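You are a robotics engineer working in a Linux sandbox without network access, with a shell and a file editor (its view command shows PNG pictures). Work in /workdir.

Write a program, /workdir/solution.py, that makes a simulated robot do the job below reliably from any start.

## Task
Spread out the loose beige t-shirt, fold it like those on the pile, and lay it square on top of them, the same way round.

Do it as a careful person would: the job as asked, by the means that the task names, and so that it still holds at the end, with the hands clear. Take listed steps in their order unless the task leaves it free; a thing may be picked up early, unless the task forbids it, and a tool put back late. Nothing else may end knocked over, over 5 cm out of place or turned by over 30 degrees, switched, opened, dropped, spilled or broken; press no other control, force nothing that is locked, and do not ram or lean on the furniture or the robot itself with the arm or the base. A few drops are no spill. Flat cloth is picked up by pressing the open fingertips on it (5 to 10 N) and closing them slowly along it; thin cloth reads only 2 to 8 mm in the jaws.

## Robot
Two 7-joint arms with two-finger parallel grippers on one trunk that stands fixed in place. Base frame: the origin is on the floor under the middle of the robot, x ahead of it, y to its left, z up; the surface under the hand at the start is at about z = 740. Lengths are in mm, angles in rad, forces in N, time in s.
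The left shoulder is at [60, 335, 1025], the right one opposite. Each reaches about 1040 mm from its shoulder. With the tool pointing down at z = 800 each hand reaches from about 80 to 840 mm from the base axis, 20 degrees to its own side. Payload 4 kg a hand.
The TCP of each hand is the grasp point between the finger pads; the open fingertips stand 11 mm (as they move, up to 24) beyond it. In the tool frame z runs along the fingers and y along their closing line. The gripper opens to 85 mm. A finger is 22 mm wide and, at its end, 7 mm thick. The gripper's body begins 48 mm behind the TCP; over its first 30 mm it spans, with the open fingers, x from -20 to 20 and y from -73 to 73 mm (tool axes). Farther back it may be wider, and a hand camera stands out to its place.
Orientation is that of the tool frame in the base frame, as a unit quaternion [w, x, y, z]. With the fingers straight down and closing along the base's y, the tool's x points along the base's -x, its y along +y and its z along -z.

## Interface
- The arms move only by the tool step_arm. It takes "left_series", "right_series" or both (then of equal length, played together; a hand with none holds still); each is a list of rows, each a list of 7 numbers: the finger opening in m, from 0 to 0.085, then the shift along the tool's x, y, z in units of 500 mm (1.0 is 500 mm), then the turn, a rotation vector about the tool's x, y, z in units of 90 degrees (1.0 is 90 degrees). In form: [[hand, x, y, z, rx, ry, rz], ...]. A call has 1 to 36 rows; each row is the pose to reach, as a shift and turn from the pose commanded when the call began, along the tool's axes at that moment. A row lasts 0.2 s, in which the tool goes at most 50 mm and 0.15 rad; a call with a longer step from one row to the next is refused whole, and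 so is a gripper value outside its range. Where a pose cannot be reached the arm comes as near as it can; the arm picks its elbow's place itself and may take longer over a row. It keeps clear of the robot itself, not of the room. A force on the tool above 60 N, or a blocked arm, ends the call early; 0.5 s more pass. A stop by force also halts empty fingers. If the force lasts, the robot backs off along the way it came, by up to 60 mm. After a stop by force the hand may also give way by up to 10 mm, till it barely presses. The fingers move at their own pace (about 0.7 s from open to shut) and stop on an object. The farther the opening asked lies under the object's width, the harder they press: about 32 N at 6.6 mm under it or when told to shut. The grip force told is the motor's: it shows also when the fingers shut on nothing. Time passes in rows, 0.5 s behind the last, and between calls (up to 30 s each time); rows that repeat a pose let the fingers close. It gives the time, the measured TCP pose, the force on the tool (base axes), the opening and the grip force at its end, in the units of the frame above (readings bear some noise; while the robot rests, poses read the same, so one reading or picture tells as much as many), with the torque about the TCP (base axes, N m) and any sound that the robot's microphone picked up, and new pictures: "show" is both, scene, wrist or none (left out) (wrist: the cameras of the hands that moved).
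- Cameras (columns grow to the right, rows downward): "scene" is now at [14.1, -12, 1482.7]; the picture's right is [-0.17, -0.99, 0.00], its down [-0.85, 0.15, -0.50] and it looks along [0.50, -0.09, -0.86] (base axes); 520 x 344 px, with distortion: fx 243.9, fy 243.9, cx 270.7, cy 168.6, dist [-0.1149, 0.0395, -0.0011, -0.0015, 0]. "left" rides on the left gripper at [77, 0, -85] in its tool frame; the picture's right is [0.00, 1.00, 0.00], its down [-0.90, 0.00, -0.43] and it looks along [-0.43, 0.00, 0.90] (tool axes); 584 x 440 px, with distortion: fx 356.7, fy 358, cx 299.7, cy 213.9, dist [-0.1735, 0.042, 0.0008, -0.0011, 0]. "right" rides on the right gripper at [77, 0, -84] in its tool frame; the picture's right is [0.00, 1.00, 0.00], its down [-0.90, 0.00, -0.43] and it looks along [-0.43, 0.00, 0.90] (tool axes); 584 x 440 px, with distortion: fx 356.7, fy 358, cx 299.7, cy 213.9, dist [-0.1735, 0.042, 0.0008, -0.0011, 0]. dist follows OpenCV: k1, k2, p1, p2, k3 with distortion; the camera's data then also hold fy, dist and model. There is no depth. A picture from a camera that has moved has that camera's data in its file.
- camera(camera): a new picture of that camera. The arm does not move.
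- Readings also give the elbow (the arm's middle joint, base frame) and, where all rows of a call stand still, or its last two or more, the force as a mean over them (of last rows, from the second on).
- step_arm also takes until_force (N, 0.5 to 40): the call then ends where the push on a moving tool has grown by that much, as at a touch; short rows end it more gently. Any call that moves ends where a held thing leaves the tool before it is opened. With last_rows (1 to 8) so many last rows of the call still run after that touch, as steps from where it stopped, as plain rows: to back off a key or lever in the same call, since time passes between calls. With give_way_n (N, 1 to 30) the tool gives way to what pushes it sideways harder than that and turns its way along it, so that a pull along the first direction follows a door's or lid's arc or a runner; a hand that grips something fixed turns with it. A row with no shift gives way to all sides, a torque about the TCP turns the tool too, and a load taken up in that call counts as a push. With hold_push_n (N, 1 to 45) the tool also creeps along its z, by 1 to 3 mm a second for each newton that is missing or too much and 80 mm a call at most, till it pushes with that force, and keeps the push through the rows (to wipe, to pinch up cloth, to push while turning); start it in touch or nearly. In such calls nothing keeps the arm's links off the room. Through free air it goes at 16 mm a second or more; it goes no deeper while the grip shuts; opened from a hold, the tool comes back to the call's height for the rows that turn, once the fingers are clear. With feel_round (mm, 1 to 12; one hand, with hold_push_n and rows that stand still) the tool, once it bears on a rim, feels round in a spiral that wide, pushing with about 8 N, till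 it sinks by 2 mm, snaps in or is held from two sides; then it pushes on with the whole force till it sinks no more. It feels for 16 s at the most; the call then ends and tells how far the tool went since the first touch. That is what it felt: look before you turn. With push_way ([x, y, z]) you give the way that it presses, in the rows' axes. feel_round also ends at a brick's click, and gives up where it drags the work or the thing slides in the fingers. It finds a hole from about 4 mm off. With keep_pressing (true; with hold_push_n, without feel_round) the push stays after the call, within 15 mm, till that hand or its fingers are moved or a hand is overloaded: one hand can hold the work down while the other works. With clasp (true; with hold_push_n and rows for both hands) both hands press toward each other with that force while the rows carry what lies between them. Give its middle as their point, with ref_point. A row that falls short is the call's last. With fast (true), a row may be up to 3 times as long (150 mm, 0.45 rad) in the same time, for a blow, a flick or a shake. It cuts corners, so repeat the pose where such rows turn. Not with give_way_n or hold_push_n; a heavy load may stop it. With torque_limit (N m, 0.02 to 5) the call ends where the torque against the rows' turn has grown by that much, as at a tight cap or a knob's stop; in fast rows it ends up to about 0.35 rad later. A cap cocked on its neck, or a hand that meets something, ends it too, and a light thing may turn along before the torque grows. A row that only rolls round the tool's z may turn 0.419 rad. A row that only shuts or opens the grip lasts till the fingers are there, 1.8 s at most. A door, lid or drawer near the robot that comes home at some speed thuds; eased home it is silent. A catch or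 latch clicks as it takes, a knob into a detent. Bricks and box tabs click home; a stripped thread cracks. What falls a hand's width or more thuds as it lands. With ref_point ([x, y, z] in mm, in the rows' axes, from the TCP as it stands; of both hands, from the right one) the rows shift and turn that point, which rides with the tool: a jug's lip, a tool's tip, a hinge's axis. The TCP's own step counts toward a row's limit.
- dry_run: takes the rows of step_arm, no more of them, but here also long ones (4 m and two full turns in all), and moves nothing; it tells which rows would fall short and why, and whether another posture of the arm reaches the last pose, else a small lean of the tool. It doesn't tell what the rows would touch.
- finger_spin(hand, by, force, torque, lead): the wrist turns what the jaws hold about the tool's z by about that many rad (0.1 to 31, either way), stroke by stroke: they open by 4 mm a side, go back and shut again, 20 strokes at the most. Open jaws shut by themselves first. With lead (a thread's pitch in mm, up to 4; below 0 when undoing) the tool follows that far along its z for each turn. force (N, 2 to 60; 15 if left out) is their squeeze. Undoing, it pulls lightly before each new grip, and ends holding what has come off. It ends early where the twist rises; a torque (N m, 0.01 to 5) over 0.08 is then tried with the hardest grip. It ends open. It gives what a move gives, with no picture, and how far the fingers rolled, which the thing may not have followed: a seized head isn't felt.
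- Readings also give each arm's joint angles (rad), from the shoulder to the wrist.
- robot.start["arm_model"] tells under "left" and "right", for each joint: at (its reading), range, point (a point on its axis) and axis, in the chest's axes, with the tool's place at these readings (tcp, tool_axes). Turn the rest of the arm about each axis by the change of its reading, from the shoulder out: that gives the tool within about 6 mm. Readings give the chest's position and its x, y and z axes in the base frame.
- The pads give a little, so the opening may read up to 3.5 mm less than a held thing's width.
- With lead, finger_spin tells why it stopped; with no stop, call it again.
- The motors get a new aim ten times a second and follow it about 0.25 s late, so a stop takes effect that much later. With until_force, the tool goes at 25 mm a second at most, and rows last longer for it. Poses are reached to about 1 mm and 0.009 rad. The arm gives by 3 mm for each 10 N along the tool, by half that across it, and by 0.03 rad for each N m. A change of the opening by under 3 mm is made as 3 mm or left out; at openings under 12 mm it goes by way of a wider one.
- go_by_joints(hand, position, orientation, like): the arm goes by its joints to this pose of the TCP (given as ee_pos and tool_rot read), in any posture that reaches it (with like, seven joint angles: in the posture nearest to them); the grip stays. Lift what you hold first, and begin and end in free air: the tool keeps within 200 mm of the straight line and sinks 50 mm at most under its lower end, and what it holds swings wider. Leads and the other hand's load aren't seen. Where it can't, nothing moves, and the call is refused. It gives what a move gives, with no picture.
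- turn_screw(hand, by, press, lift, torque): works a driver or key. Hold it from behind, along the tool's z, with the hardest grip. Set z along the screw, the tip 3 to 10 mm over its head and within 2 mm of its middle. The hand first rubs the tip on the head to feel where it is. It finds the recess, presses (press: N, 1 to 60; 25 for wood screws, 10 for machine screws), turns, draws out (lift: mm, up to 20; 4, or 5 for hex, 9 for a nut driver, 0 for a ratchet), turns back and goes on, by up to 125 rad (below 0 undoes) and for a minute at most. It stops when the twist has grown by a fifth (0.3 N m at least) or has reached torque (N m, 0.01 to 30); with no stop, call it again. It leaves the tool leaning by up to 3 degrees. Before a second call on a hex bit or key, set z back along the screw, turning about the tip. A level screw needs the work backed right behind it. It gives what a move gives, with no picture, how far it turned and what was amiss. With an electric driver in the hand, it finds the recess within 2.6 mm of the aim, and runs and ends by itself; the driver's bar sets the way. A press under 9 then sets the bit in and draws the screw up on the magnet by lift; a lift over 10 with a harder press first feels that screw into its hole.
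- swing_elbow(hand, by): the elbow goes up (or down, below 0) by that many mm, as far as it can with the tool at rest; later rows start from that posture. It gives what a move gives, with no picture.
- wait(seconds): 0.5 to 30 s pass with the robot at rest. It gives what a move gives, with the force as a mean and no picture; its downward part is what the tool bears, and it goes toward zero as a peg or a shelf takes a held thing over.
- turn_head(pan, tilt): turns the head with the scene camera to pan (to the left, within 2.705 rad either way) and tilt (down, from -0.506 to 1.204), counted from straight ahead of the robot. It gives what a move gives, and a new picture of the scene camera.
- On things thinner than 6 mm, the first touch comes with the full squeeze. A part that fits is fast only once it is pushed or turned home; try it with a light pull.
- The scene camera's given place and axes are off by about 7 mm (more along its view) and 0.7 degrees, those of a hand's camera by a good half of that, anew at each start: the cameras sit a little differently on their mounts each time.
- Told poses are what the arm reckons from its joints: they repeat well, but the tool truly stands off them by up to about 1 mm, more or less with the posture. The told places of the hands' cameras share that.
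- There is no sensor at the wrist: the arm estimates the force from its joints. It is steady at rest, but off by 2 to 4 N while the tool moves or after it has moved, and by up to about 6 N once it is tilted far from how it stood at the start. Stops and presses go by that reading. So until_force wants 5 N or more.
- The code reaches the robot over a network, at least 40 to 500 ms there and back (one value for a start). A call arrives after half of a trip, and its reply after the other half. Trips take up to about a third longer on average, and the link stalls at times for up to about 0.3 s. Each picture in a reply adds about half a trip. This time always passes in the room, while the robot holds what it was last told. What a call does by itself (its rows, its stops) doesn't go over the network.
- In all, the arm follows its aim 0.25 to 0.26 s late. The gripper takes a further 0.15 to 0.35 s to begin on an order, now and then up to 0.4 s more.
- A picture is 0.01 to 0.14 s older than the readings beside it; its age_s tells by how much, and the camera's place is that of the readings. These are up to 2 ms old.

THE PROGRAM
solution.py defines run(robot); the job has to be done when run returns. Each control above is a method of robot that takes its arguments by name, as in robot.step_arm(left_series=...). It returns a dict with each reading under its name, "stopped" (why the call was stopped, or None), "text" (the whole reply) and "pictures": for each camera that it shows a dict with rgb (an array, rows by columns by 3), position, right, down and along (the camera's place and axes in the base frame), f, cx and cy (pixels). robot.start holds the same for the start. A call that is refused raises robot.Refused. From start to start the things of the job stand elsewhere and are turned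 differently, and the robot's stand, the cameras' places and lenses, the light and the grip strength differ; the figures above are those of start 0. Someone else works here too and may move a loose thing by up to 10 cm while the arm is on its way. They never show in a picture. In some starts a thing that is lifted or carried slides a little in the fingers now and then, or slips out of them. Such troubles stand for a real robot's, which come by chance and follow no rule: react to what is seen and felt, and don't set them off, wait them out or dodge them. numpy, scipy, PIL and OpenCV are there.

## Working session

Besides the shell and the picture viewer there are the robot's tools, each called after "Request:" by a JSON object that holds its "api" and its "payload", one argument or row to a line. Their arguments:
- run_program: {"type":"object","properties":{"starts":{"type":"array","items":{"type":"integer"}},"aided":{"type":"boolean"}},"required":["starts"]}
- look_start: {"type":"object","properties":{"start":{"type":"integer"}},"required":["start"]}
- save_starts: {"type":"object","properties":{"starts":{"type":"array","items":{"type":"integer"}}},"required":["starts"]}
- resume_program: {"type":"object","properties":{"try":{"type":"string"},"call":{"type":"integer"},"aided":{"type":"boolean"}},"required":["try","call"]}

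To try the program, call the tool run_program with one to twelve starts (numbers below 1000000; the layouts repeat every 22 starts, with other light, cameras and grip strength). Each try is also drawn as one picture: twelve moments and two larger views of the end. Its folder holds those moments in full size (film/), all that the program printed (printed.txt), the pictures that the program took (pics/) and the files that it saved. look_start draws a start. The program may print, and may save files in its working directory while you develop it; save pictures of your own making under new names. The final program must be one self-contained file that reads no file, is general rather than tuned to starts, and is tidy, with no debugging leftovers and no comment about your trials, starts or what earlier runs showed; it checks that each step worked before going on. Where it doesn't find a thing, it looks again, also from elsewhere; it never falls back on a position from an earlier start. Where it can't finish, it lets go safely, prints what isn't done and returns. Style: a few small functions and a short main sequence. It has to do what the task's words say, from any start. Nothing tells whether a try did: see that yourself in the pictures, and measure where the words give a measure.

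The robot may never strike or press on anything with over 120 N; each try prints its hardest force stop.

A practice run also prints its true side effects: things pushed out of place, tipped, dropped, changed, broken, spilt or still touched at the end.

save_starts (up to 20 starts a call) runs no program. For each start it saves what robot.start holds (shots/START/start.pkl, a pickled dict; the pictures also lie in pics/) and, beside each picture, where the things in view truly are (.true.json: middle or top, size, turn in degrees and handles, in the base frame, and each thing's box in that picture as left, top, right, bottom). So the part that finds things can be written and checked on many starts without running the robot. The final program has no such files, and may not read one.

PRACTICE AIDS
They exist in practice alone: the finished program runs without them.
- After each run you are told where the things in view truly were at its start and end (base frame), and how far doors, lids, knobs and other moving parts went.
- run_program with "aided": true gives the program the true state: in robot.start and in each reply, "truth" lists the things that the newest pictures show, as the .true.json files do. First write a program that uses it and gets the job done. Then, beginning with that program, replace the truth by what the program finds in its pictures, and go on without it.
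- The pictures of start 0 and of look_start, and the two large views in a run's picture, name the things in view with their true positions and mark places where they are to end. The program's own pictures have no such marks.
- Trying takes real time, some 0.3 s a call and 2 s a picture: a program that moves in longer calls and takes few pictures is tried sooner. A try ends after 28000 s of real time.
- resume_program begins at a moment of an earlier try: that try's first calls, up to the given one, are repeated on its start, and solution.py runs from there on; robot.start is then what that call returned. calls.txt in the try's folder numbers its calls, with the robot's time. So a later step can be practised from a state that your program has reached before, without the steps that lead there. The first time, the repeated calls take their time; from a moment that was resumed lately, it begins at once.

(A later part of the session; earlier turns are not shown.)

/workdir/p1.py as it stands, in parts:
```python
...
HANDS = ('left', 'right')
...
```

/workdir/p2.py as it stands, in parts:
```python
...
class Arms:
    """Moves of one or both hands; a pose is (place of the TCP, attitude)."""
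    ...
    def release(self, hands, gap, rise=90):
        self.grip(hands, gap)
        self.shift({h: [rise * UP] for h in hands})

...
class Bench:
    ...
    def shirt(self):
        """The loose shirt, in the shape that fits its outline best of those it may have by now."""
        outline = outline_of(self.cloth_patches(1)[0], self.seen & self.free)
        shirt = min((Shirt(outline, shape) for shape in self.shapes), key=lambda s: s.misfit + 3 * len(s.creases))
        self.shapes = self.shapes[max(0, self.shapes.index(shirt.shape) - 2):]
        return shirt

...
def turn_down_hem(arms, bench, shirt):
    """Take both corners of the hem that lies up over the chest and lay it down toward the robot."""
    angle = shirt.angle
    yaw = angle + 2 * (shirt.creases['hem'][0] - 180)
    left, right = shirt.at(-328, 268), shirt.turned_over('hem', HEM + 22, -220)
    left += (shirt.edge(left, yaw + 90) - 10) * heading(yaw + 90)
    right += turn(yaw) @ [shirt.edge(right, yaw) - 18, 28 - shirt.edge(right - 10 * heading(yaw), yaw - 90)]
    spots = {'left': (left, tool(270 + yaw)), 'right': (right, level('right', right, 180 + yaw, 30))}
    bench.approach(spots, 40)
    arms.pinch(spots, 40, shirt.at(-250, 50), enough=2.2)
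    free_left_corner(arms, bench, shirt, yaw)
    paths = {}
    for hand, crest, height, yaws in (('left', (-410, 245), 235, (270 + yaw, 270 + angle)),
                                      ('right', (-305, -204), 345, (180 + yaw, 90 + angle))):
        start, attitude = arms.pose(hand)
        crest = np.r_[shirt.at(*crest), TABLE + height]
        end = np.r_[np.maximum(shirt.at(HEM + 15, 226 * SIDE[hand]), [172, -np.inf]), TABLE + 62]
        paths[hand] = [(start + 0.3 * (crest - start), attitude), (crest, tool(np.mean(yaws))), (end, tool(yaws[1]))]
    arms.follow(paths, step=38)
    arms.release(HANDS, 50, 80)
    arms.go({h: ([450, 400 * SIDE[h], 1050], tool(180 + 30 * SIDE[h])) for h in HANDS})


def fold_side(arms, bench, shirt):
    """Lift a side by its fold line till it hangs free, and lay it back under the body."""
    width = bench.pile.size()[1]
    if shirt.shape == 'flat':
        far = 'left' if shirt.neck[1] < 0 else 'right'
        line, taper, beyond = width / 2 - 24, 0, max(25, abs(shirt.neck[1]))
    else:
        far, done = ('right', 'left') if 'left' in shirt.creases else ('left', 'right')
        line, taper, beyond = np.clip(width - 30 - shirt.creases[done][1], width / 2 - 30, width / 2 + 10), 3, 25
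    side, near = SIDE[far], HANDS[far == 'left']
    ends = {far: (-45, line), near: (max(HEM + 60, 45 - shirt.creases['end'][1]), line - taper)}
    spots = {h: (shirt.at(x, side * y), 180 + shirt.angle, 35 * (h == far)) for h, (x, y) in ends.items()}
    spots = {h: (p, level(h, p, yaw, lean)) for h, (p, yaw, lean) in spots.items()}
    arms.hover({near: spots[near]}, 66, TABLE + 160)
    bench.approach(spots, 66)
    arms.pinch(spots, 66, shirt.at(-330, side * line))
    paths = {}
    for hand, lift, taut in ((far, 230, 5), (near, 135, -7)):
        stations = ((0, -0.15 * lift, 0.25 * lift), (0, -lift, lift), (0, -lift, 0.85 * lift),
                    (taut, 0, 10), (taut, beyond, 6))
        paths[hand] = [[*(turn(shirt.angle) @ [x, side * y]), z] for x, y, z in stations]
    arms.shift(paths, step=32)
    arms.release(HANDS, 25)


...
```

```bash
cd /workdir && cat p1.py && cat dbg.py
```

```text
"""Spread out the loose t-shirt, fold it like those on the pile and lay it on top of them.

Lengths are in mm and angles in degrees. A shirt's own frame has its origin at the back of the
neck, x toward the collar and y to the left.
"""
from contextlib import suppress

import cv2
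import numpy as np
from scipy import ndimage
from scipy.optimize import least_squares
from scipy.spatial import cKDTree
from scipy.spatial.transform import Rotation

TABLE = 740.0
CLOTH = TABLE + 6                 # height of the outline of a shirt that lies on the table
HANDS = ('left', 'right')
SIDE = {'left': 1, 'right': -1}
AXES = ('right', 'down', 'along')

CELL = 2.0                        # pictures are redrawn from above on this grid
GRID = np.stack(np.meshgrid(np.arange(100, 1050, CELL), np.arange(-900, 700, CELL), indexing='ij'), -1)

PEAK, HEM, HALF_WIDTH = 21, -675, 245
HALF = [(0, 0), (2, 45), (PEAK, 76), (3, 96), (-6, 143), (-32, 205), (-147, 362), (-272, 278),
        (-250, 240), (HEM, HALF_WIDTH)]
PATTERN = np.array(HALF + [(x, -y) for x, y in HALF[:0:-1]], float)

# A crease is (heading of its normal, distance from the neck). What lies beyond a stray crease is
# turned over on top; what lies beyond any other is out of sight.
STRAY = {'hem': (194, 335), 'sleeve': (-70, 172)}
LEFT, RIGHT, WHOLE, HALVED = {'left': (90, 135)}, {'right': (-90, 135)}, {'end': (180, 640)}, {'end': (180, 345)}
SHAPES = {
    'heaped': STRAY,
    'hem up': {'hem': STRAY['hem']},
    'sleeve in': {'sleeve': STRAY['sleeve'], **WHOLE},
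    'flat': WHOLE,
    'left folded': {**LEFT, **WHOLE},
    'right folded': {**RIGHT, **WHOLE},
    'strip': {**LEFT, **RIGHT, **WHOLE},
    'folded': {**LEFT, **RIGHT, **HALVED},
}


class Trouble(Exception):
    """A step did not go as planned."""


def heading(angle):
    return np.array([np.cos(np.radians(angle)), np.sin(np.radians(angle))])


def turn(angle):
    return np.array([heading(angle), heading(angle + 90)]).T


# ---------------------------------------------------------------- pictures

def remounted(picture, error):
    """The picture with its camera shifted and turned, in its own axes, by a mounting error."""
    axes = np.array([picture[k] for k in AXES]).T
    turned = axes @ Rotation.from_rotvec(error[3:]).as_matrix()
    return dict(picture, position=picture['position'] + axes @ error[:3], **dict(zip(AXES, turned.T)))


def rays_to(picture, points, z):
    points = np.concatenate([points, np.full(points.shape[:-1] + (1,), z)], -1)
    return (points - picture['position']) @ np.array([picture[k] for k in AXES]).T


def where_rays_land(picture, rays, z):
    rays, eye = rays @ np.array([picture[k] for k in AXES]), picture['position']
    return (eye + rays * (z - eye[2]) / rays[:, 2:])[:, :2]


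def top_view(picture, z):
    """The plane at height z as seen from above, and which of its cells the camera sees."""
    rays = rays_to(picture, GRID, z)
    x, y = (np.clip(rays[..., i] / np.maximum(rays[..., 2], 1), -2, 2) for i in (0, 1))
    k1, k2, p1, p2, k3 = picture['dist']
    r2 = x * x + y * y
    bend = 1 + r2 * (k1 + r2 * (k2 + r2 * k3))
    u = picture['cx'] + picture['f'] * (x * bend + 2 * p1 * x * y + p2 * (r2 + 2 * x * x))
    v = picture['cy'] + picture['fy'] * (y * bend + 2 * p2 * x * y + p1 * (r2 + 2 * y * y))
    rows, columns = picture['rgb'].shape[:2]
    seen = (r2 < 3) & (u > 2) & (u < columns - 3) & (v > 2) & (v < rows - 3)
    if picture['camera'] in HANDS:
        seen &= y < np.clip(np.abs(x) - 0.08, 0.08, 0.3)          # the shut fingers hide the rest
    u, v = (np.where(seen, w, -9).astype(np.float32) for w in (u, v))
    rgb = cv2.GaussianBlur(picture['rgb'].astype(np.float32), (0, 0), 0.6)
    return cv2.remap(rgb, u, v, cv2.INTER_LINEAR), seen


def cloth_in(rgb, seen):
    """The beige cells, judged against the warmest colour in view."""
    warmth = rgb[..., 0] - rgb[..., 2]
    if not seen.any() or np.percentile(warmth[seen], 98) < 8:
        return np.zeros_like(seen)
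    share = rgb / np.median(rgb[seen & (warmth >= 0.75 * np.percentile(warmth[seen], 98))], 0)
    light = share.mean(-1)
    tint = cv2.GaussianBlur(share[..., 0] - share[..., 2], (0, 0), 1) / np.maximum(light, 0.05)
    return ndimage.binary_fill_holes(ndimage.binary_opening(seen & (light > 0.6) & (tint > -0.11), iterations=2))


def patches_in(cloth):
    """The separate pieces of cloth, largest first."""
    labels, count = ndimage.label(ndimage.binary_opening(cloth, iterations=7))
    cores = [labels == k for k in range(1, count + 1)]
    cores = sorted((c for c in cores if c.sum() * CELL ** 2 > 60 ** 2), key=np.sum, reverse=True)
    return [ndimage.binary_dilation(c, iterations=12, mask=cloth) for c in cores]


def outline_of(patch, seen):
    """Points on the patch's edge, without those where the view cuts it off."""
    contours = cv2.findContours(patch.astype(np.uint8), cv2.RETR_EXTERNAL, cv2.CHAIN_APPROX_NONE)[0]
    columns, rows = np.vstack(contours)[:, 0].T
    return GRID[rows, columns][ndimage.binary_erosion(seen, iterations=3)[rows, columns]]


def outline_near(picture, place, z):
    rgb, seen = top_view(picture, z)
    close = np.linalg.norm(GRID - place, axis=-1) < 200
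    patch = max(patches_in(cloth_in(rgb, seen)), key=lambda p: (p & close).sum(), default=None)
    if patch is None or not (patch & close).any():
        raise Trouble(f"the {picture['camera']} camera shows no cloth where it should")
    return outline_of(patch, seen)


def mounting_errors(scene, hand_pictures, place):
    """The errors of the three cameras that make all their views of one outline agree."""
    names = ('scene',) + HANDS
    spread = np.outer([1, 0.55, 0.55], [3.5, 3.5, 5, 0.007, 0.007, 0.007])
    line = outline_near(scene, place, CLOTH)
    stretches = [line[i] for i in cKDTree(line).query_ball_point(line, 8) if len(i) > 3]
    normals = np.array([np.linalg.eigh(np.cov(s.T))[1][:, 0] for s in stretches])
    views = [(scene, rays_to(scene, np.array([s.mean(0) for s in stretches]), CLOTH))]
    views += [(p, rays_to(p, outline_near(p, place, CLOTH)[::5], CLOTH)) for p in hand_pictures]

    def landed(x):
        errors = dict(zip(names, x.reshape(3, 6) * spread))
        points = [where_rays_land(remounted(p, errors[p['camera']]), rays, CLOTH) for p, rays in views]
        return points[0], np.vstack(points[1:])

    def disagreement(x, match, weight):
        theirs, ours = landed(x)
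        return np.r_[((ours - theirs[match]) * normals[match]).sum(1) * weight, x]

    x = np.zeros(18)
    for slack in (40, 20, 10, 6, 4, 4):
        theirs, ours = landed(x)
        apart, match = cKDTree(theirs).query(ours)
        x = least_squares(disagreement, x, args=(match, 0.25 / np.hypot(1, (apart / slack) ** 2))).x
    return dict(zip(names, x.reshape(3, 6) * spread))


def far_edge_of_table(scene, place):
    """The x of the sharpest change of colour beyond a place on the table."""
    rgb, seen = top_view(scene, TABLE)
    bare = seen & ~ndimage.binary_dilation(cloth_in(rgb, seen), iterations=5)
    bare &= np.abs(GRID[..., 1] - place[1]) < 250
    change = np.linalg.norm(ndimage.gaussian_filter1d(rgb, 2, axis=0, order=1), axis=-1)
    rows = [i for i in range(len(GRID)) if GRID[i, 0, 0] > place[0] and bare[i].sum() > 60]
    return GRID[max(rows, key=lambda i: np.median(change[i, bare[i]])), 0, 0]


def height_of_top(first, second, place):
    """The height at which two views of the cloth around a place show the same markings."""
    around = (np.abs(GRID - place) < [130, 90]).all(-1)

    def likeness(z):
        (a, seen_a), (b, seen_b) = top_view(first, z), top_view(second, z)
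        return np.corrcoef(*(v.mean(-1)[around & seen_a & seen_b] for v in (a, b)))[0, 1]

    rough = max(np.arange(TABLE + 8, TABLE + 130, 12), key=likeness)
    return max(rough + np.arange(-8, 9, 4), key=likeness)


# ---------------------------------------------------------------- the shirt's shape

def mirror(points, crease):
    normal = heading(crease[0])
    return points - 2 * np.multiply.outer(np.dot(points, normal) - crease[1], normal)


def cut(polygon, normal, distance):
    """The part of a polygon that lies short of a line."""
    beyond, kept = polygon @ normal - distance, []
    for i, point in enumerate(polygon):
        if (beyond[i - 1] < 0) != (beyond[i] < 0):
            kept.append(point + (polygon[i - 1] - point) * beyond[i] / (beyond[i] - beyond[i - 1]))
        if beyond[i] < 0:
            kept.append(point)
    return np.array(kept).reshape(-1, 2)


def beyond_polygon(points, polygon):
    """Distance from the polygon's edge, below zero inside it."""
    edges = np.roll(polygon, -1, 0) - polygon
    offsets = points[:, None] - polygon
    along = np.clip((offsets * edges).sum(-1) / ((edges ** 2).sum(-1) + 1e-9), 0, 1)
    distance = np.linalg.norm(offsets - along[..., None] * edges, axis=-1).min(1)
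    straddles = (offsets[..., 1] < 0) != (offsets[..., 1] < edges[:, 1])
    leftward = (edges[:, 0] * offsets[..., 1] - edges[:, 1] * offsets[..., 0]) * edges[:, 1] > 0
    return np.where((straddles & leftward).sum(1) % 2, -distance, distance)


class Shirt:
    """The sewing pattern, creased into one of the shapes and fitted to an outline."""

    def __init__(self, outline, shape):
        self.outline, self.shape = outline, shape
        self.slack = np.array([(4 if name in STRAY else 0.1, 15) for name in SHAPES[shape]])
        guesses = [self.guess(angle) for angle in range(-45, 46, 9)]
        best = min(guesses, key=lambda x: np.abs(self.gaps(x)).mean())
        limit = np.r_[[np.inf] * 3, [3] * self.slack.size]
        best = least_squares(self.cost, best, bounds=(-limit, limit), loss='soft_l1', x_scale='jac', max_nfev=30).x
        self.misfit = np.sqrt(np.mean(self.gaps(best) ** 2))

    def guess(self, angle):
        """Parameters that put the pattern, at this heading, within the outline's bounds."""
        x = np.r_[0, 0, angle, np.zeros(self.slack.size)]
        self.gaps(x)
        seen, model = self.outline @ turn(angle), np.vstack(self.pieces)
        x[:2] = turn(angle) @ (seen.min(0) + seen.max(0) - model.min(0) - model.max(0)) / 2
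        return x

    def gaps(self, x):
        """Take on these parameters; tell how far the outline lies outside the model."""
        self.neck, self.angle = x[:2], x[2]
        changes = x[3:].reshape(-1, 2) * self.slack
        self.creases = {name: crease + change for (name, crease), change in zip(SHAPES[self.shape].items(), changes)}
        self.pieces = [PATTERN]
        for name, (angle, distance) in self.creases.items():
            flaps = [cut(p, -heading(angle), -distance) for p in self.pieces if name in STRAY]
            kept = [cut(p, heading(angle), distance) for p in self.pieces]
            self.pieces = [p for p in kept + [mirror(p, (angle, distance)) for p in flaps] if len(p) > 2]
        points = self.own(self.outline[::4])
        return np.min([np.full(len(points), 999)] + [beyond_polygon(points, p) for p in self.pieces], 0)

    def cost(self, x):
        return np.r_[self.gaps(x) / 5, x[3:]]

    def at(self, x, y):
        return self.neck + turn(self.angle) @ [x, y]

    def own(self, points):
        return (points - self.neck) @ turn(self.angle)

    def turned_over(self, name, x, y):
        """Where a point of the pattern beyond the named crease has come to lie."""
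        return self.at(*mirror(np.array([x, y], float), self.creases[name]))

    def edge(self, point, outward):
        """How far out from a point the outline really runs; zero where none runs near it."""
        out, aside = ((self.outline - point) @ turn(outward)).T
        close = (np.abs(aside) < 15) & (np.abs(out) < 35)
        return np.percentile(out[close], 70) if close.sum() > 4 else 0.0

    def bounds(self):
        """The near, far, right and left end of a shirt with both sides folded, in its own frame."""
        return -self.creases['end'][1], PEAK, -self.creases['right'][1], self.creases['left'][1]

    def size(self):
        near, far, right, left = self.bounds()
        return np.array([far - near, left - right])

    def middle(self):
        near, far, right, left = self.bounds()
        return self.at((near + far) / 2, (right + left) / 2)


# ---- practice logging
import pickle as _pk, time as _tm, sys as _sys, traceback as _tb
_LOG=open('log.txt','w'); _PICS=[]
np.set_printoptions(precision=1,suppress=True,linewidth=200)
def _log(*a): print(*a,file=_LOG,flush=True)
def _who():
    f=_sys._getframe(2); n=[]
    while f and f.f_code.co_name not in('run','_main'): n.append(f.f_code.co_name); f=f.f_back
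    n=[x for x in n if x not in('call','follow','go','<dictcomp>','<genexpr>','<listcomp>','_shirt','fold_and_pile')][::-1]; return '.'.join(n)
class _Robot:
    def __init__(s,r): s._r=r; s.start=r.start; s.Refused=r.Refused; s.n=0
    def __getattr__(s,name):
        def f(**kw):
            t0=_tm.time(); tag=_who()
            try: o=getattr(s._r,name)(**kw)
            except s.Refused as e: _log('REFUSED',tag,e); raise
            s.n+=1
            if 'left_ee_pos' in o:
                keep=[l for l in o['text'].split('\n') if 'reach' in l or 'short' in l or 'slid' in l or 'sound' in l]
                _log(f"[{s.n}] {tag} t={o['t']} real={_tm.time()-t0:.0f}",*[f"{h[0]}:{np.round(o[h+'_ee_pos']).astype(int).tolist()} F{np.round(o[h+'_force']).astype(int).tolist()} g{o[h+'_finger_gap']} J{np.round(o.get(h+'_joint angles',[0]*7),1)[[0,2,4,6]].tolist()}" for h in HANDS],o['stopped'] or '',*keep)
            if o.get('pictures'): _PICS.append({'t':o.get('t'),'pictures':o['pictures'],'truth':o.get('truth'),'tag':tag,'n':s.n})
            return o
        return f
_oshirt=Bench.shirt
def _shirt(b):
    s=_oshirt(b); _PICS[-1]['tag']=s.shape; _PICS[-1]['errors']=b.errors
    _log('SEE',s.shape,round(s.misfit,1),s.neck,round(s.angle,1),{k:round(float(v[1])) for k,v in s.creases.items()},'far',b.far_edge,'top',b.top,'pile',b.pile.middle(),b.pile.size(),round(b.pile.angle,1))
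    for t in _PICS[-1]['truth'] or []:
        if 'own_corners' in t: _log('   truth',np.int_(t['own_corners']).tolist(),t['neck'],t['lies_open'],t['top_z'])
    return s
Bench.shirt=_shirt
_main=run
def run(robot):
    try: _main(_Robot(robot))
    except Exception: _log('CRASH',_tb.format_exc())
    finally: _pk.dump(_PICS,open('log.pkl','wb'))
_oshift=Arms.shift
def _shift(a,shifts,**o):
    if _sys._getframe(1).f_code.co_name=='fold_side':
        P={h:[(a.pose(h)[0]+s,a.pose(h)[1]) for s in path] for h,path in shifts.items()}
        a.follow({h:p[:2] for h,p in P.items()},show='scene',**o); _PICS[-1]['tag']='sidetop'; a.follow({h:p[2:] for h,p in P.items()},**o)
    else: _oshift(a,shifts,**o)
Arms.shift=_shift
```

```bash
cd /workdir && ls && cat st.sh && cat tg.py && ls -d */ | head -30 && ls tries 2>/dev/null | tail -20
```

```text
base.py
base2.py
cal.pkl
chk.py
dbg.py
e1.py
e10.py
e11.py
e12.py
e13.py
e2.py
e3.py
e4.py
e5.py
e6.py
e7.py
e8.py
e9.py
ed.py
lay.py
lib.py
mock.py
mont.py
multi.py
p1.py
p2.py
p2_027.py
p2_030.py
pics
ref.npy
runs
sheet.py
shots
solution.py
st.sh
start0
tg.py
tgp.py
top.py
tops.py
v1.py
v10.py
v11.py
v12.py
v13.py
v14.py
v15.py
v16.py
v17.py
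v18.py
v19.py
v2.py
v20.py
v21.py
v3.py
v4.py
v5.py
v6.py
v7.py
v8.py
v9.py
vis.py
x0.py
x1.py
x2.py
x3.py
x4.py
for r in runs/$1_*; do echo "${r##*start}: $(grep SEE $r/log.txt | awk '{printf "%s ", $2}') | $(cat $r/printed.txt | cut -c1-150 | tr '\n' ';') $(grep CRASH $r/log.txt)"; done
# tg.py RUN tag[:cam[:n]] box res cols [starts] ; box relative to (xe, pile_y+490), or with prefix p relative to the pile's middle
import sys,glob,re
from lib import *
PILES=[[469, -594], [419, -444], [419, -494], [469, -494], [419, -494], [419, -494], [419, -494], [419, -494], [419, -494], [419, -394], [419, -494], [469, -594], [419, -494], [419, -544], [419, -544], [419, -394], [419, -494], [419, -494], [469, -594], [419, -494], [419, -544], [419, -494]]
runs=sorted(glob.glob(f'runs/{int(sys.argv[1]):03d}_*'),key=lambda s:int(re.findall(r'\d+',s)[-1]))
onp=sys.argv[3][0]=='p'; raw=sys.argv[3]=='raw'
rel=None if raw else [int(v) for v in sys.argv[3].lstrip('p').split(',')]; res=float(sys.argv[4]); cols=int(sys.argv[5]); ims=[]
only=[int(v) for v in sys.argv[6].split(',')] if len(sys.argv)>6 else None
for r in runs:
    k=int(r.split('start')[-1])
    if only and k not in only: continue
    p=PILES[k%22]; c=p if onp else (p[0]-229,p[1]+490)
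    L=[l for l in pickle.load(open(r+'/log.pkl','rb')) if l['pictures']]
    for it in sys.argv[2].split(','):
        tag,cam,n=(it.split(':')+['scene','0'][len(it.split(':'))-1:])
        P=[l for l in L if cam in l['pictures'] and l['tag']==tag]
        if len(P)<=max(int(n),0): continue
        pic=P[int(n)]['pictures'][cam]
        if raw: im=cv2.resize(pic['rgb'],None,fx=1/res,fy=1/res,interpolation=cv2.INTER_AREA)
        else:
            box=(c[0]+rel[0],c[0]+rel[1],c[1]+rel[2],c[1]+rel[3]); im=grid(ortho(pic,792 if onp else 745,box,res)[0],box,res)
            if onp: cv2.rectangle(im,(int((rel[3]-143)/res),int((rel[1]-186)/res)),(int((rel[3]+143)/res),int((rel[1]+186)/res)),(0,255,0))
        cv2.putText(im,f"{k} {it}",(45,32),0,.55,(255,0,0),2); ims.append(im)
H=max(i.shape[0] for i in ims); W=max(i.shape[1] for i in ims); ims=[np.pad(i,((0,H-i.shape[0]),(0,W-i.shape[1]),(0,0))) for i in ims]
while len(ims)%cols: ims.append(np.zeros_like(ims[0]))
save('pics/s.png',np.vstack([np.hstack(ims[i:i+cols]) for i in range(0,len(ims),cols)]))
pics/
runs/
shots/
start0/
```

```bash
cd /workdir && ls runs | tail -20; grep -n "turn_down_hem\|SEE" runs/030_start114/log.txt | cut -c1-230; ls runs/030_start114 runs/030_start114/film
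```

```text
027_start79
027_start81
027_start84
027_start87
028_start69
029_start69
030_start111
030_start112
030_start114
030_start116
030_start117
030_start118
030_start121
030_start25
030_start27
030_start32
030_start56
030_start87
031_start87
032_start87
16:SEE heaped 3.9 [695.8 -32.7] -0.4 {'hem': 334, 'sleeve': 174} far 896.0 top 764.0 pile [ 418.3 -494.5] [362.3 281.9] 0.7
27:SEE heaped 3.7 [816.5   0.2] 0.6 {'hem': 334, 'sleeve': 176} far 896.0 top 764.0 pile [ 418.3 -494.5] [362.3 281.9] 0.7
38:SEE hem up 6.9 [822.1 -14.9] 3.6 {'hem': 329} far 896.0 top 764.0 pile [ 418.3 -494.5] [362.3 281.9] 0.7
39:[37] turn_down_hem.approach.hover t=90.4 real=4 l:[481, 226, 816] F[0, 2, -1] g40.0 J[0.5, 0.4, -0.3, -2.0] r:[863, -71, 819] F[1, 0, 2] g39.5 J[0.2, -0.2, 0.0, 0.3] 
40:[38] turn_down_hem.pinch.press.hover t=92.2 real=7 l:[480, 228, 771] F[0, 1, -1] g40.0 J[0.4, 0.3, -0.4, -2.0] r:[861, -72, 772] F[-1, 1, 2] g39.5 J[0.2, -0.2, 0.0, 0.3] 
41:[39] turn_down_hem.pinch.press.grip t=93.6 real=10 l:[481, 226, 765] F[-1, 2, 6] g40.0 J[0.4, 0.3, -0.4, -2.0] r:[862, -72, 767] F[-2, 0, 4] g39.5 J[0.2, -0.2, 0.0, 0.3] 
42:[40] turn_down_hem.pinch.grip t=99.2 real=70 l:[483, 225, 766] F[1, 2, 7] g4.0 J[0.4, 0.3, -0.4, -2.0] r:[864, -69, 766] F[-3, 0, 7] g3.5 J[0.2, -0.2, 0.0, 0.3] 
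43:[41] turn_down_hem.free_left_corner._shift.shift t=102.5 real=45 l:[341, 220, 783] F[2, 1, 0] g3.5 J[0.6, 0.3, -0.4, -2.0] r:[722, -75, 851] F[1, 2, 1] g3.2 J[0.2, -0.2, 0.0, 0.2] 
44:[42] turn_down_hem.free_left_corner.release.grip t=103.8 real=15 l:[341, 220, 783] F[2, 1, 0] g40.5 J[0.6, 0.3, -0.4, -2.0] r:[723, -75, 851] F[1, 2, 1] g3.2 J[0.2, -0.2, 0.0, 0.2] 
45:[43] turn_down_hem.free_left_corner.release._shift.shift t=104.8 real=11 l:[341, 220, 853] F[1, 0, -1] g40.5 J[0.7, 0.5, -0.3, -2.2] r:[723, -75, 851] F[1, 1, 1] g3.2 J[0.2, -0.2, 0.0, 0.2] 
46:[44] turn_down_hem.free_left_corner.hover t=106.5 real=20 l:[513, 303, 939] F[1, 1, 0] g0.0 J[0.4, 0.5, -0.3, -1.9] r:[723, -75, 851] F[0, 1, 2] g3.2 J[0.2, -0.2, 0.0, 0.2] 
47:[45] turn_down_hem.free_left_corner.hover t=107.9 real=14 l:[474, 274, 815] F[1, 1, 0] g49.5 J[0.4, 0.4, -0.4, -1.9] r:[722, -75, 851] F[1, 1, 2] g3.2 J[0.2, -0.2, 0.0, 0.2] 
48:[46] turn_down_hem.free_left_corner.pinch.press.hover t=109.6 real=42 l:[475, 275, 772] F[0, 1, 1] g49.5 J[0.4, 0.4, -0.4, -1.8] r:[722, -75, 851] F[0, 1, 2] g3.2 J[0.2, -0.2, 0.0, 0.2] 
49:[47] turn_down_hem.free_left_corner.pinch.press.grip t=111.0 real=25 l:[474, 276, 763] F[-1, 1, 4] g50.0 J[0.4, 0.4, -0.4, -1.8] r:[722, -75, 851] F[1, 1, 2] g3.2 J[0.2, -0.2, 0.0, 0.2] 
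50:[48] turn_down_hem.free_left_corner.pinch.grip t=116.5 real=66 l:[474, 274, 766] F[-3, 0, 9] g4.5 J[0.4, 0.4, -0.4, -1.8] r:[722, -75, 851] F[0, 1, 1] g3.2 J[0.2, -0.2, 0.0, 0.2] 
51:[49] turn_down_hem t=122.3 real=75 l:[173, 171, 798] F[2, 1, -1] g4.0 J[1.1, 0.2, -0.2, -2.3] r:[179, -283, 802] F[1, -1, 0] g3.2 J[0.5, 0.2, -0.1, -1.8] 
52:[50] turn_down_hem.release.grip t=123.7 real=17 l:[173, 171, 798] F[2, 1, -1] g50.0 J[1.2, 0.2, -0.2, -2.4] r:[178, -284, 802] F[0, -2, 0] g50.5 J[0.5, 0.2, -0.1, -1.8] 
53:[51] turn_down_hem.release._shift.shift t=124.7 real=9 l:[173, 172, 878] F[0, 2, -1] g50.0 J[1.3, 0.3, -0.1, -2.5] r:[178, -284, 882] F[0, -2, 2] g50.5 J[0.6, 0.2, -0.0, -1.8] 
54:[52] turn_down_hem t=128.3 real=32 l:[451, 400, 1049] F[2, 0, -2] g50.0 J[-0.1, 0.0, -0.0, -0.3] r:[450, -399, 1048] F[0, 0, -1] g50.5 J[0.1, 0.4, -0.1, -0.3] 
60:SEE flat 16.9 [782.4 -47. ] -2.4 {'end': 600} far 896.0 top 764.0 pile [ 418.3 -494.5] [362.3 281.9] 0.7
71:SEE flat 14.7 [856.5 -13. ] -2.0 {'end': 652} far 896.0 top 764.0 pile [ 418.3 -494.5] [362.3 281.9] 0.7
87:SEE left folded 11.9 [867.8  22. ] -4.1 {'left': 90, 'end': 660} far 896.0 top 764.0 pile [ 418.3 -494.5] [362.3 281.9] 0.7
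103:SEE strip 7.7 [869.9  -9.8] -2.4 {'left': 110, 'right': 155, 'end': 663} far 896.0 top 764.0 pile [ 418.3 -494.5] [362.3 281.9] 0.7
116:SEE folded 5.7 [630.6  10.5] -1.8 {'left': 119, 'right': 175, 'end': 369} far 896.0 top 764.0 pile [ 418.3 -494.5] [362.3 281.9] 0.7
runs/030_start114:
calls.txt
film
film.png
log.pkl
log.txt
pics
printed.txt
solution.py

runs/030_start114/film:
00_0s.png
01_21s.png
02_40s.png
03_62s.png
04_84s.png
05_105s.png
06_135s.png
07_165s.png
08_200s.png
09_240s.png
10_283s.png
11_341s.png
```

```bash
cd /workdir && python tg.py 30 "flat" -60,740,-420,420 2.2 4 && echo ok
```

```text
ok
```

View /workdir/pics/s.png

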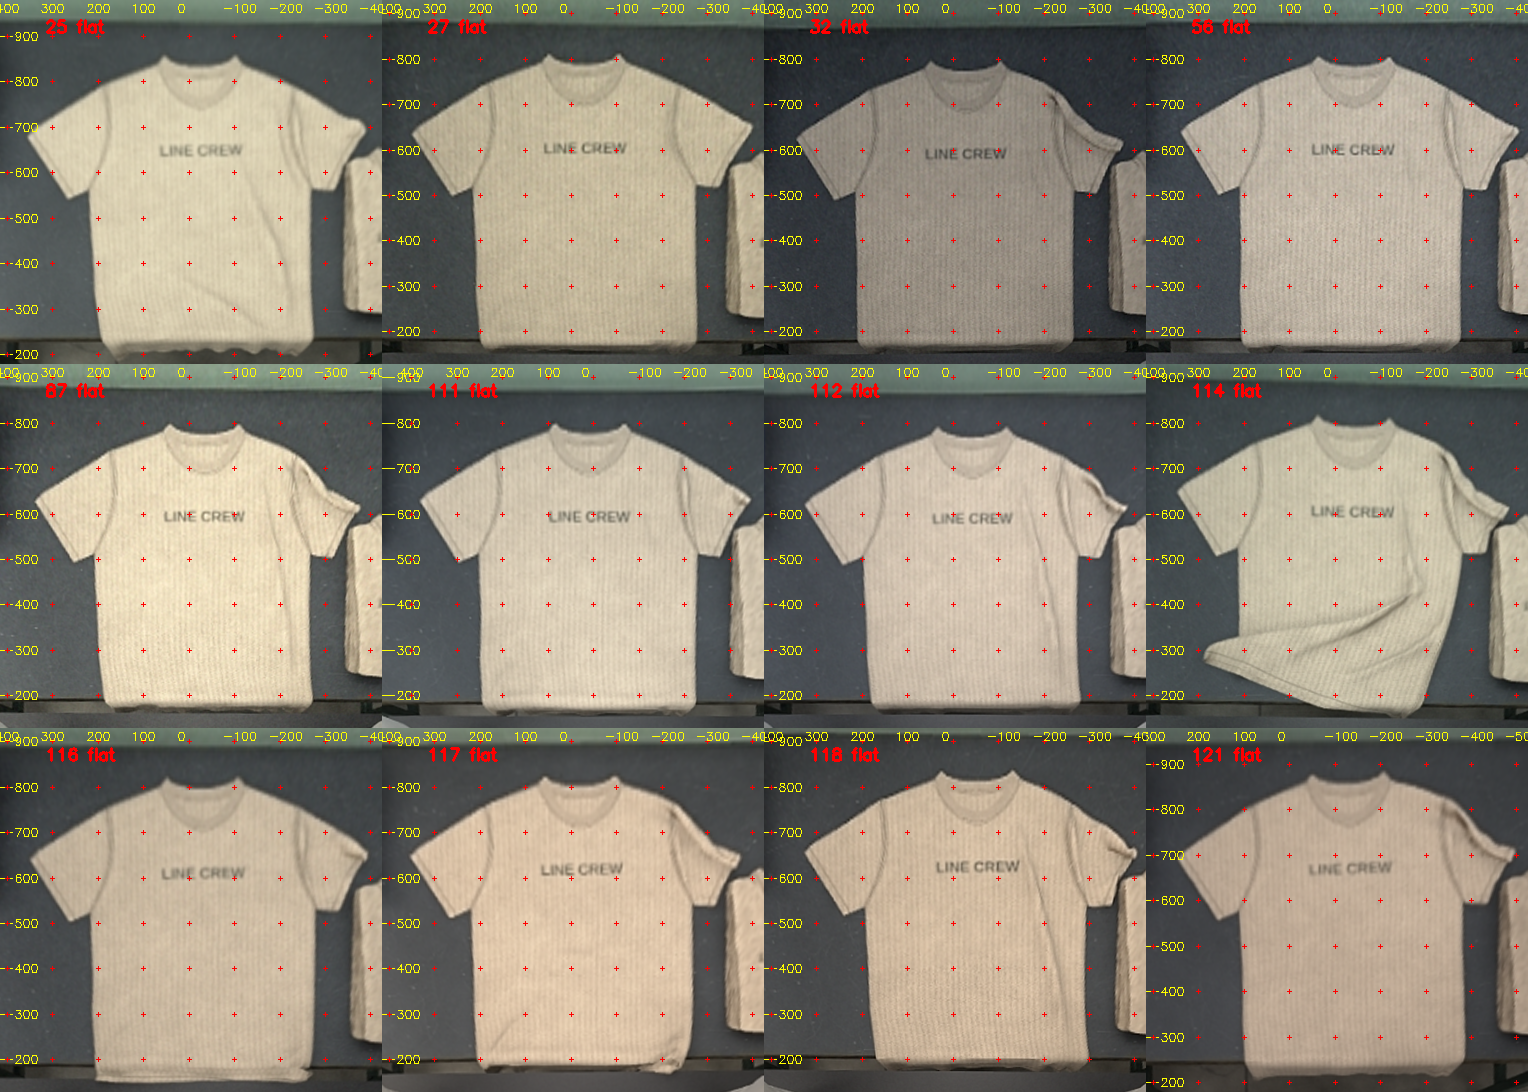

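```bash
cd /workdir && cat ed.py && python - <<'E'
s=open('dbg.py').read()
s=s[:s.index('_oshift=Arms.shift')]
open('dbg.py','w').write(s)
s=open('p2.py').read()
s=s.replace("line, taper, beyond = width / 2 - 24, 0, max(25, abs(shirt.neck[1]))","line, beyond = width / 2 - 24, max(25, abs(shirt.neck[1]))")
s=s.replace("line, taper, beyond = np.clip(width - 30 - shirt.creases[done][1], width / 2 - 30, width / 2 + 10), 3, 25","line, beyond = np.clip(width - 30 - shirt.creases[done][1], width / 2 - 30, width / 2 + 10), 25")
s=s.replace("45 - shirt.creases['end'][1]), line - taper)}","45 - shirt.creases['end'][1]), line - 5)}")
s=s.replace("    arms.release(HANDS, 50, 80)\n","    arms.release(HANDS, 70, 130)\n")
open('p2.py','w').write(s)
E
cat p1.py p2.py dbg.py > solution.py && python mock.py | tail -3; tail -3 /tmp/m/log.txt | cut -c1-200
```

```text
class F:
    def __init__(s,n): s.n=n; s.s=open(n).read()
    def rep(s,a,b):
        assert s.s.count(a)==1,(s.s.count(a),a); s.s=s.s.replace(a,b); open(s.n,'w').write(s.s)
    def between(s,a,b,new): i=s.s.index(a); s.rep(s.s[i:s.s.index(b,i)],new)
[144] let_go.release.shift t=228.0 real=0 l:[560, 480, 1120] F[0, 0, 0] g30.0 J[0, 0, 0, 0] r:[362, -497, 1348] F[0, 0, 0] g40.0 J[0, 0, 0, 0] 
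[145] let_go.park t=230.2 real=0 l:[560, 480, 1120] F[0, 0, 0] g30.0 J[0, 0, 0, 0] r:[560, -480, 1120] F[0, 0, 0] g40.0 J[0, 0, 0, 0] 
[146] let_go.park.unfurl t=230.2 real=0 l:[560, 480, 1120] F[0, 0, 0] g30.0 J[0, 0, 0, 0] r:[560, -480, 1120] F[0, 0, 0] g40.0 J[0, 0, 0, 0] 
```

```bash
cd /workdir && sed -i 's/arms.release(HANDS, 70, 130)/arms.release(HANDS, 50, 130)/' p2.py && cat p1.py p2.py dbg.py > solution.py && cp p2.py p2_033.py
```

```text
(no output)
```

Request:
{"api": "run_program", "payload": {
  "starts": [132,133,134,135,136,137,138,139,140,141,142,143]
}}

```text
start 132: the program ran to its end; ended at 329 s after 131 calls; force stops 0; side effects: none; picture: runs/033_start132/film.png
truly, at the start (base frame, mm): beige t-shirt middle [467.0, -50.0, 745.0], its own corners (two of the hem, then the upper outer ends) [[486.0, 284.0, 748.0], [712.0, -157.0, 742.0], [431.0, -213.0, 752.0], [531.0, 272.0, 741.0]], the middle of its top edge [656.0, -93.0, 742.0], 54% lying open; folded beige t-shirt middle [469.0, -594.0, 769.0], turned -89.0 degrees; folded beige t-shirt middle [486.0, -589.0, 749.0], turned -91.0 degrees
truly, at the end (base frame, mm): beige t-shirt middle [464.0, -597.0, 795.0], its own corners (two of the hem, then the upper outer ends) [[597.0, -526.0, 787.0], [578.0, -652.0, 781.0], [549.0, -527.0, 800.0], [549.0, -631.0, 798.0]], the middle of its top edge [634.0, -584.0, 781.0], 28% lying open; folded beige t-shirt middle [469.0, -594.0, 769.0], turned -89.0 degrees; folded beige t-shirt middle [486.0, -589.0, 749.0], turned -91.0 degrees; blue laundry tote middle [745.0, 450.0, 782.0], turned 0.0 degrees

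start 133: the program ran to its end; ended at 342 s after 130 calls; force stops 0; side effects: none; picture: runs/033_start133/film.png
truly, at the start (base frame, mm): beige t-shirt middle [452.0, 79.0, 745.0], its own corners (two of the hem, then the upper outer ends) [[456.0, 414.0, 748.0], [702.0, -18.0, 742.0], [423.0, -85.0, 752.0], [502.0, 403.0, 741.0]], the middle of its top edge [643.0, 45.0, 742.0], 54% lying open; folded beige t-shirt middle [419.0, -444.0, 769.0], turned -89.0 degrees; folded beige t-shirt middle [436.0, -439.0, 749.0], turned -91.0 degrees
truly, at the end (base frame, mm): beige t-shirt middle [420.0, -446.0, 794.0], its own corners (two of the hem, then the upper outer ends) [[538.0, -362.0, 785.0], [539.0, -484.0, 782.0], [492.0, -382.0, 794.0], [495.0, -493.0, 800.0]], the middle of its top edge [586.0, -446.0, 781.0], 27% lying open; folded beige t-shirt middle [419.0, -444.0, 769.0], turned -89.0 degrees; folded beige t-shirt middle [436.0, -439.0, 749.0], turned -91.0 degrees; blue laundry tote middle [695.0, 600.0, 782.0], turned 0.0 degrees

start 134: the program ran to its end; ended at 366 s after 130 calls; force stops 0; side effects: none; picture: runs/033_start134/film.png
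truly, at the start (base frame, mm): beige t-shirt middle [466.0, 31.0, 745.0], its own corners (two of the hem, then the upper outer ends) [[445.0, 365.0, 748.0], [722.0, -47.0, 742.0], [449.0, -135.0, 752.0], [491.0, 358.0, 741.0]], the middle of its top edge [658.0, 11.0, 742.0], 54% lying open; folded beige t-shirt middle [419.0, -494.0, 769.0], turned -89.0 degrees
truly, at the end (base frame, mm): beige t-shirt middle [421.0, -498.0, 793.0], its own corners (two of the hem, then the upper outer ends) [[549.0, -451.0, 788.0], [542.0, -562.0, 787.0], [501.0, -439.0, 802.0], [514.0, -526.0, 786.0]], the middle of its top edge [590.0, -489.0, 781.0], 28% lying open; folded beige t-shirt middle [419.0, -494.0, 769.0], turned -89.0 degrees; blue laundry tote middle [695.0, 550.0, 782.0], turned 0.0 degrees; folded beige t-shirt middle [436.0, -489.0, 749.0], turned -91.0 degrees

start 135: the program ran to its end; ended at 361 s after 146 calls; force stops 0; side effects: none; picture: runs/033_start135/film.png
truly, at the start (base frame, mm): beige t-shirt middle [502.0, 20.0, 745.0], its own corners (two of the hem, then the upper outer ends) [[522.0, 354.0, 748.0], [747.0, -88.0, 742.0], [465.0, -143.0, 752.0], [567.0, 342.0, 741.0]], the middle of its top edge [691.0, -23.0, 742.0], 54% lying open
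truly, at the end (base frame, mm): beige t-shirt middle [463.0, -501.0, 795.0], its own corners (two of the hem, then the upper outer ends) [[573.0, -395.0, 781.0], [585.0, -576.0, 789.0], [553.0, -441.0, 796.0], [532.0, -539.0, 799.0]], the middle of its top edge [630.0, -485.0, 781.0], 29% lying open; folded beige t-shirt middle [469.0, -494.0, 769.0], turned -89.0 degrees; folded beige t-shirt middle [486.0, -489.0, 749.0], turned -91.0 degrees; blue laundry tote middle [745.0, 550.0, 782.0], turned 0.0 degrees

start 136: the program ran to its end; ended at 343 s after 130 calls; force stops 0; side effects: none; picture: runs/033_start136/film.png
truly, at the start (base frame, mm): beige t-shirt middle [511.0, 1.0, 745.0], its own corners (two of the hem, then the upper outer ends) [[524.0, 335.0, 748.0], [759.0, -103.0, 742.0], [478.0, -163.0, 752.0], [570.0, 323.0, 741.0]], the middle of its top edge [701.0, -39.0, 742.0], 54% lying open; folded beige t-shirt middle [419.0, -494.0, 769.0], turned -89.0 degrees; folded beige t-shirt middle [436.0, -489.0, 749.0], turned -91.0 degrees
truly, at the end (base frame, mm): beige t-shirt middle [418.0, -495.0, 794.0], its own corners (two of the hem, then the upper outer ends) [[539.0, -443.0, 781.0], [539.0, -563.0, 785.0], [499.0, -439.0, 804.0], [486.0, -552.0, 792.0]], the middle of its top edge [587.0, -490.0, 781.0], 28% lying open; folded beige t-shirt middle [419.0, -494.0, 769.0], turned -89.0 degrees; blue laundry tote middle [695.0, 550.0, 782.0], turned 0.0 degrees; folded beige t-shirt middle [436.0, -489.0, 749.0], turned -91.0 degrees

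start 137: the program ran to its end; ended at 356 s after 130 calls; force stops 0; side effects: none; picture: runs/033_start137/film.png
truly, at the start (base frame, mm): beige t-shirt middle [422.0, 51.0, 745.0], its own corners (two of the hem, then the upper outer ends) [[431.0, 385.0, 748.0], [670.0, -50.0, 742.0], [390.0, -114.0, 752.0], [477.0, 374.0, 741.0]], the middle of its top edge [612.0, 13.0, 742.0], 54% lying open; folded beige t-shirt middle [419.0, -494.0, 769.0], turned -89.0 degrees; folded beige t-shirt middle [436.0, -489.0, 749.0], turned -91.0 degrees
truly, at the end (base frame, mm): beige t-shirt middle [421.0, -498.0, 793.0], its own corners (two of the hem, then the upper outer ends) [[550.0, -438.0, 781.0], [549.0, -549.0, 783.0], [495.0, -425.0, 797.0], [497.0, -553.0, 791.0]], the middle of its top edge [586.0, -495.0, 781.0], 27% lying open; folded beige t-shirt middle [419.0, -494.0, 769.0], turned -89.0 degrees; blue laundry tote middle [695.0, 550.0, 782.0], turned 0.0 degrees; folded beige t-shirt middle [436.0, -489.0, 749.0], turned -91.0 degrees

start 138: the program ran to its end; ended at 364 s after 130 calls; force stops 0; side effects: none; picture: runs/033_start138/film.png
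truly, at the start (base frame, mm): beige t-shirt middle [465.0, 42.0, 745.0], its own corners (two of the hem, then the upper outer ends) [[479.0, 376.0, 748.0], [712.0, -62.0, 742.0], [432.0, -122.0, 752.0], [524.0, 364.0, 741.0]], the middle of its top edge [655.0, 2.0, 742.0], 54% lying open
truly, at the end (base frame, mm): beige t-shirt middle [421.0, -498.0, 794.0], its own corners (two of the hem, then the upper outer ends) [[545.0, -418.0, 783.0], [540.0, -558.0, 787.0], [501.0, -445.0, 802.0], [469.0, -544.0, 790.0]], the middle of its top edge [590.0, -476.0, 781.0], 29% lying open; folded beige t-shirt middle [419.0, -494.0, 769.0], turned -89.0 degrees; blue laundry tote middle [695.0, 550.0, 782.0], turned 0.0 degrees; folded beige t-shirt middle [436.0, -489.0, 749.0], turned -91.0 degrees

start 139: the program ran to its end; ended at 336 s after 130 calls; force stops 0; side effects: none; picture: runs/033_start139/film.png
truly, at the start (base frame, mm): beige t-shirt middle [485.0, 54.0, 745.0], its own corners (two of the hem, then the upper outer ends) [[532.0, 385.0, 748.0], [721.0, -74.0, 742.0], [436.0, -106.0, 752.0], [576.0, 369.0, 741.0]], the middle of its top edge [670.0, -5.0, 742.0], 54% lying open; folded beige t-shirt middle [419.0, -494.0, 769.0], turned -89.0 degrees; folded beige t-shirt middle [436.0, -489.0, 749.0], turned -91.0 degrees
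truly, at the end (base frame, mm): beige t-shirt middle [417.0, -488.0, 793.0], its own corners (two of the hem, then the upper outer ends) [[533.0, -410.0, 782.0], [533.0, -547.0, 785.0], [504.0, -431.0, 797.0], [489.0, -536.0, 790.0]], the middle of its top edge [589.0, -481.0, 781.0], 29% lying open; folded beige t-shirt middle [419.0, -494.0, 769.0], turned -89.0 degrees; blue laundry tote middle [695.0, 550.0, 782.0], turned 0.0 degrees; folded beige t-shirt middle [436.0, -489.0, 749.0], turned -91.0 degrees

start 140: the program ran to its end; ended at 390 s after 130 calls; force stops 0; side effects: none; picture: runs/033_start140/film.png
truly, at the start (base frame, mm): beige t-shirt middle [439.0, 9.0, 745.0], its own corners (two of the hem, then the upper outer ends) [[472.0, 342.0, 748.0], [680.0, -109.0, 742.0], [396.0, -152.0, 752.0], [517.0, 327.0, 741.0]], the middle of its top edge [626.0, -42.0, 742.0], 54% lying open; folded beige t-shirt middle [419.0, -494.0, 769.0], turned -89.0 degrees; folded beige t-shirt middle [436.0, -489.0, 749.0], turned -91.0 degrees
truly, at the end (base frame, mm): beige t-shirt middle [422.0, -496.0, 793.0], its own corners (two of the hem, then the upper outer ends) [[542.0, -414.0, 780.0], [554.0, -564.0, 785.0], [499.0, -441.0, 793.0], [491.0, -538.0, 791.0]], the middle of its top edge [589.0, -500.0, 781.0], 29% lying open; folded beige t-shirt middle [419.0, -494.0, 769.0], turned -89.0 degrees; blue laundry tote middle [695.0, 550.0, 782.0], turned 0.0 degrees; folded beige t-shirt middle [436.0, -489.0, 749.0], turned -91.0 degrees

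start 141: the program ran to its end; ended at 349 s after 130 calls; force stops 0; side effects: none; picture: runs/033_start141/film.png
truly, at the start (base frame, mm): beige t-shirt middle [461.0, 156.0, 745.0], its own corners (two of the hem, then the upper outer ends) [[478.0, 490.0, 748.0], [707.0, 50.0, 742.0], [426.0, -7.0, 752.0], [523.0, 478.0, 741.0]], the middle of its top edge [650.0, 114.0, 742.0], 54% lying open; folded beige t-shirt middle [419.0, -394.0, 769.0], turned -89.0 degrees; folded beige t-shirt middle [436.0, -389.0, 749.0], turned -91.0 degrees
truly, at the end (base frame, mm): beige t-shirt middle [421.0, -393.0, 793.0], its own corners (two of the hem, then the upper outer ends) [[531.0, -304.0, 800.0], [556.0, -454.0, 792.0], [497.0, -335.0, 790.0], [500.0, -424.0, 799.0]], the middle of its top edge [583.0, -393.0, 781.0], 28% lying open; folded beige t-shirt middle [419.0, -394.0, 769.0], turned -89.0 degrees; folded beige t-shirt middle [436.0, -389.0, 749.0], turned -91.0 degrees; blue laundry tote middle [695.0, 650.0, 782.0], turned 0.0 degrees

start 142: the program ran to its end; ended at 351 s after 138 calls; force stops 0; side effects: none; picture: runs/033_start142/film.png
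truly, at the start (base frame, mm): beige t-shirt middle [464.0, 48.0, 745.0], its own corners (two of the hem, then the upper outer ends) [[535.0, 375.0, 748.0], [689.0, -97.0, 742.0], [402.0, -107.0, 752.0], [578.0, 356.0, 741.0]], the middle of its top edge [644.0, -24.0, 742.0], 54% lying open; folded beige t-shirt middle [419.0, -494.0, 769.0], turned -89.0 degrees; folded beige t-shirt middle [436.0, -489.0, 749.0], turned -91.0 degrees
truly, at the end (base frame, mm): beige t-shirt middle [422.0, -480.0, 793.0], its own corners (two of the hem, then the upper outer ends) [[552.0, -419.0, 784.0], [536.0, -525.0, 790.0], [499.0, -436.0, 795.0], [502.0, -536.0, 800.0]], the middle of its top edge [590.0, -468.0, 781.0], 27% lying open; folded beige t-shirt middle [419.0, -494.0, 769.0], turned -89.0 degrees; blue laundry tote middle [695.0, 550.0, 782.0], turned 0.0 degrees; folded beige t-shirt middle [436.0, -489.0, 749.0], turned -91.0 degrees

start 143: the program ran to its end; ended at 392 s after 157 calls; force stops 0; side effects: none; picture: runs/033_start143/film.png
truly, at the start (base frame, mm): beige t-shirt middle [466.0, -101.0, 745.0], its own corners (two of the hem, then the upper outer ends) [[487.0, 233.0, 748.0], [711.0, -210.0, 742.0], [429.0, -264.0, 752.0], [532.0, 220.0, 741.0]], the middle of its top edge [655.0, -145.0, 742.0], 54% lying open; folded beige t-shirt middle [469.0, -594.0, 769.0], turned -89.0 degrees; folded beige t-shirt middle [486.0, -589.0, 749.0], turned -91.0 degrees
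truly, at the end (base frame, mm): beige t-shirt middle [413.0, -604.0, 801.0], its own corners (two of the hem, then the upper outer ends) [[605.0, -507.0, 781.0], [356.0, -433.0, 747.0], [466.0, -695.0, 784.0], [384.0, -505.0, 780.0]], the middle of its top edge [555.0, -723.0, 781.0], 24% lying open; folded beige t-shirt middle [469.0, -594.0, 769.0], turned -89.0 degrees; folded beige t-shirt middle [486.0, -589.0, 749.0], turned -91.0 degrees; blue laundry tote middle [745.0, 450.0, 782.0], turned 0.0 degrees
lay_on_pile: a hand does not hold all layers; looking again
Not done: the shirt is on the pile, but stands out by 42 mm
```

```bash
cd /workdir; sh st.sh 033; python tg.py 33 "check_pile.from_above:right:0" p-230,230,-200,200 1.05 4
```

```text
132: heaped heaped hem flat flat left strip folded  |  
133: heaped heaped hem flat flat right strip folded  |  
134: heaped heaped hem flat flat left strip folded  |  
135: heaped heaped hem flat flat left strip folded  |  
136: heaped heaped hem flat flat left strip folded  |  
137: heaped heaped hem flat flat left strip folded  |  
138: heaped heaped hem flat flat left strip folded  |  
139: heaped heaped hem flat flat left strip folded  |  
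140: heaped heaped hem flat flat left strip folded  |  
141: heaped heaped hem flat flat right strip folded  |  
142: heaped heaped hem flat flat left strip folded  |  
143: heaped heaped hem flat flat left strip folded folded  | lay_on_pile: a hand does not hold all layers; looking again;Not done: the shirt is on the pile, but stands out by 42 mm; 
```

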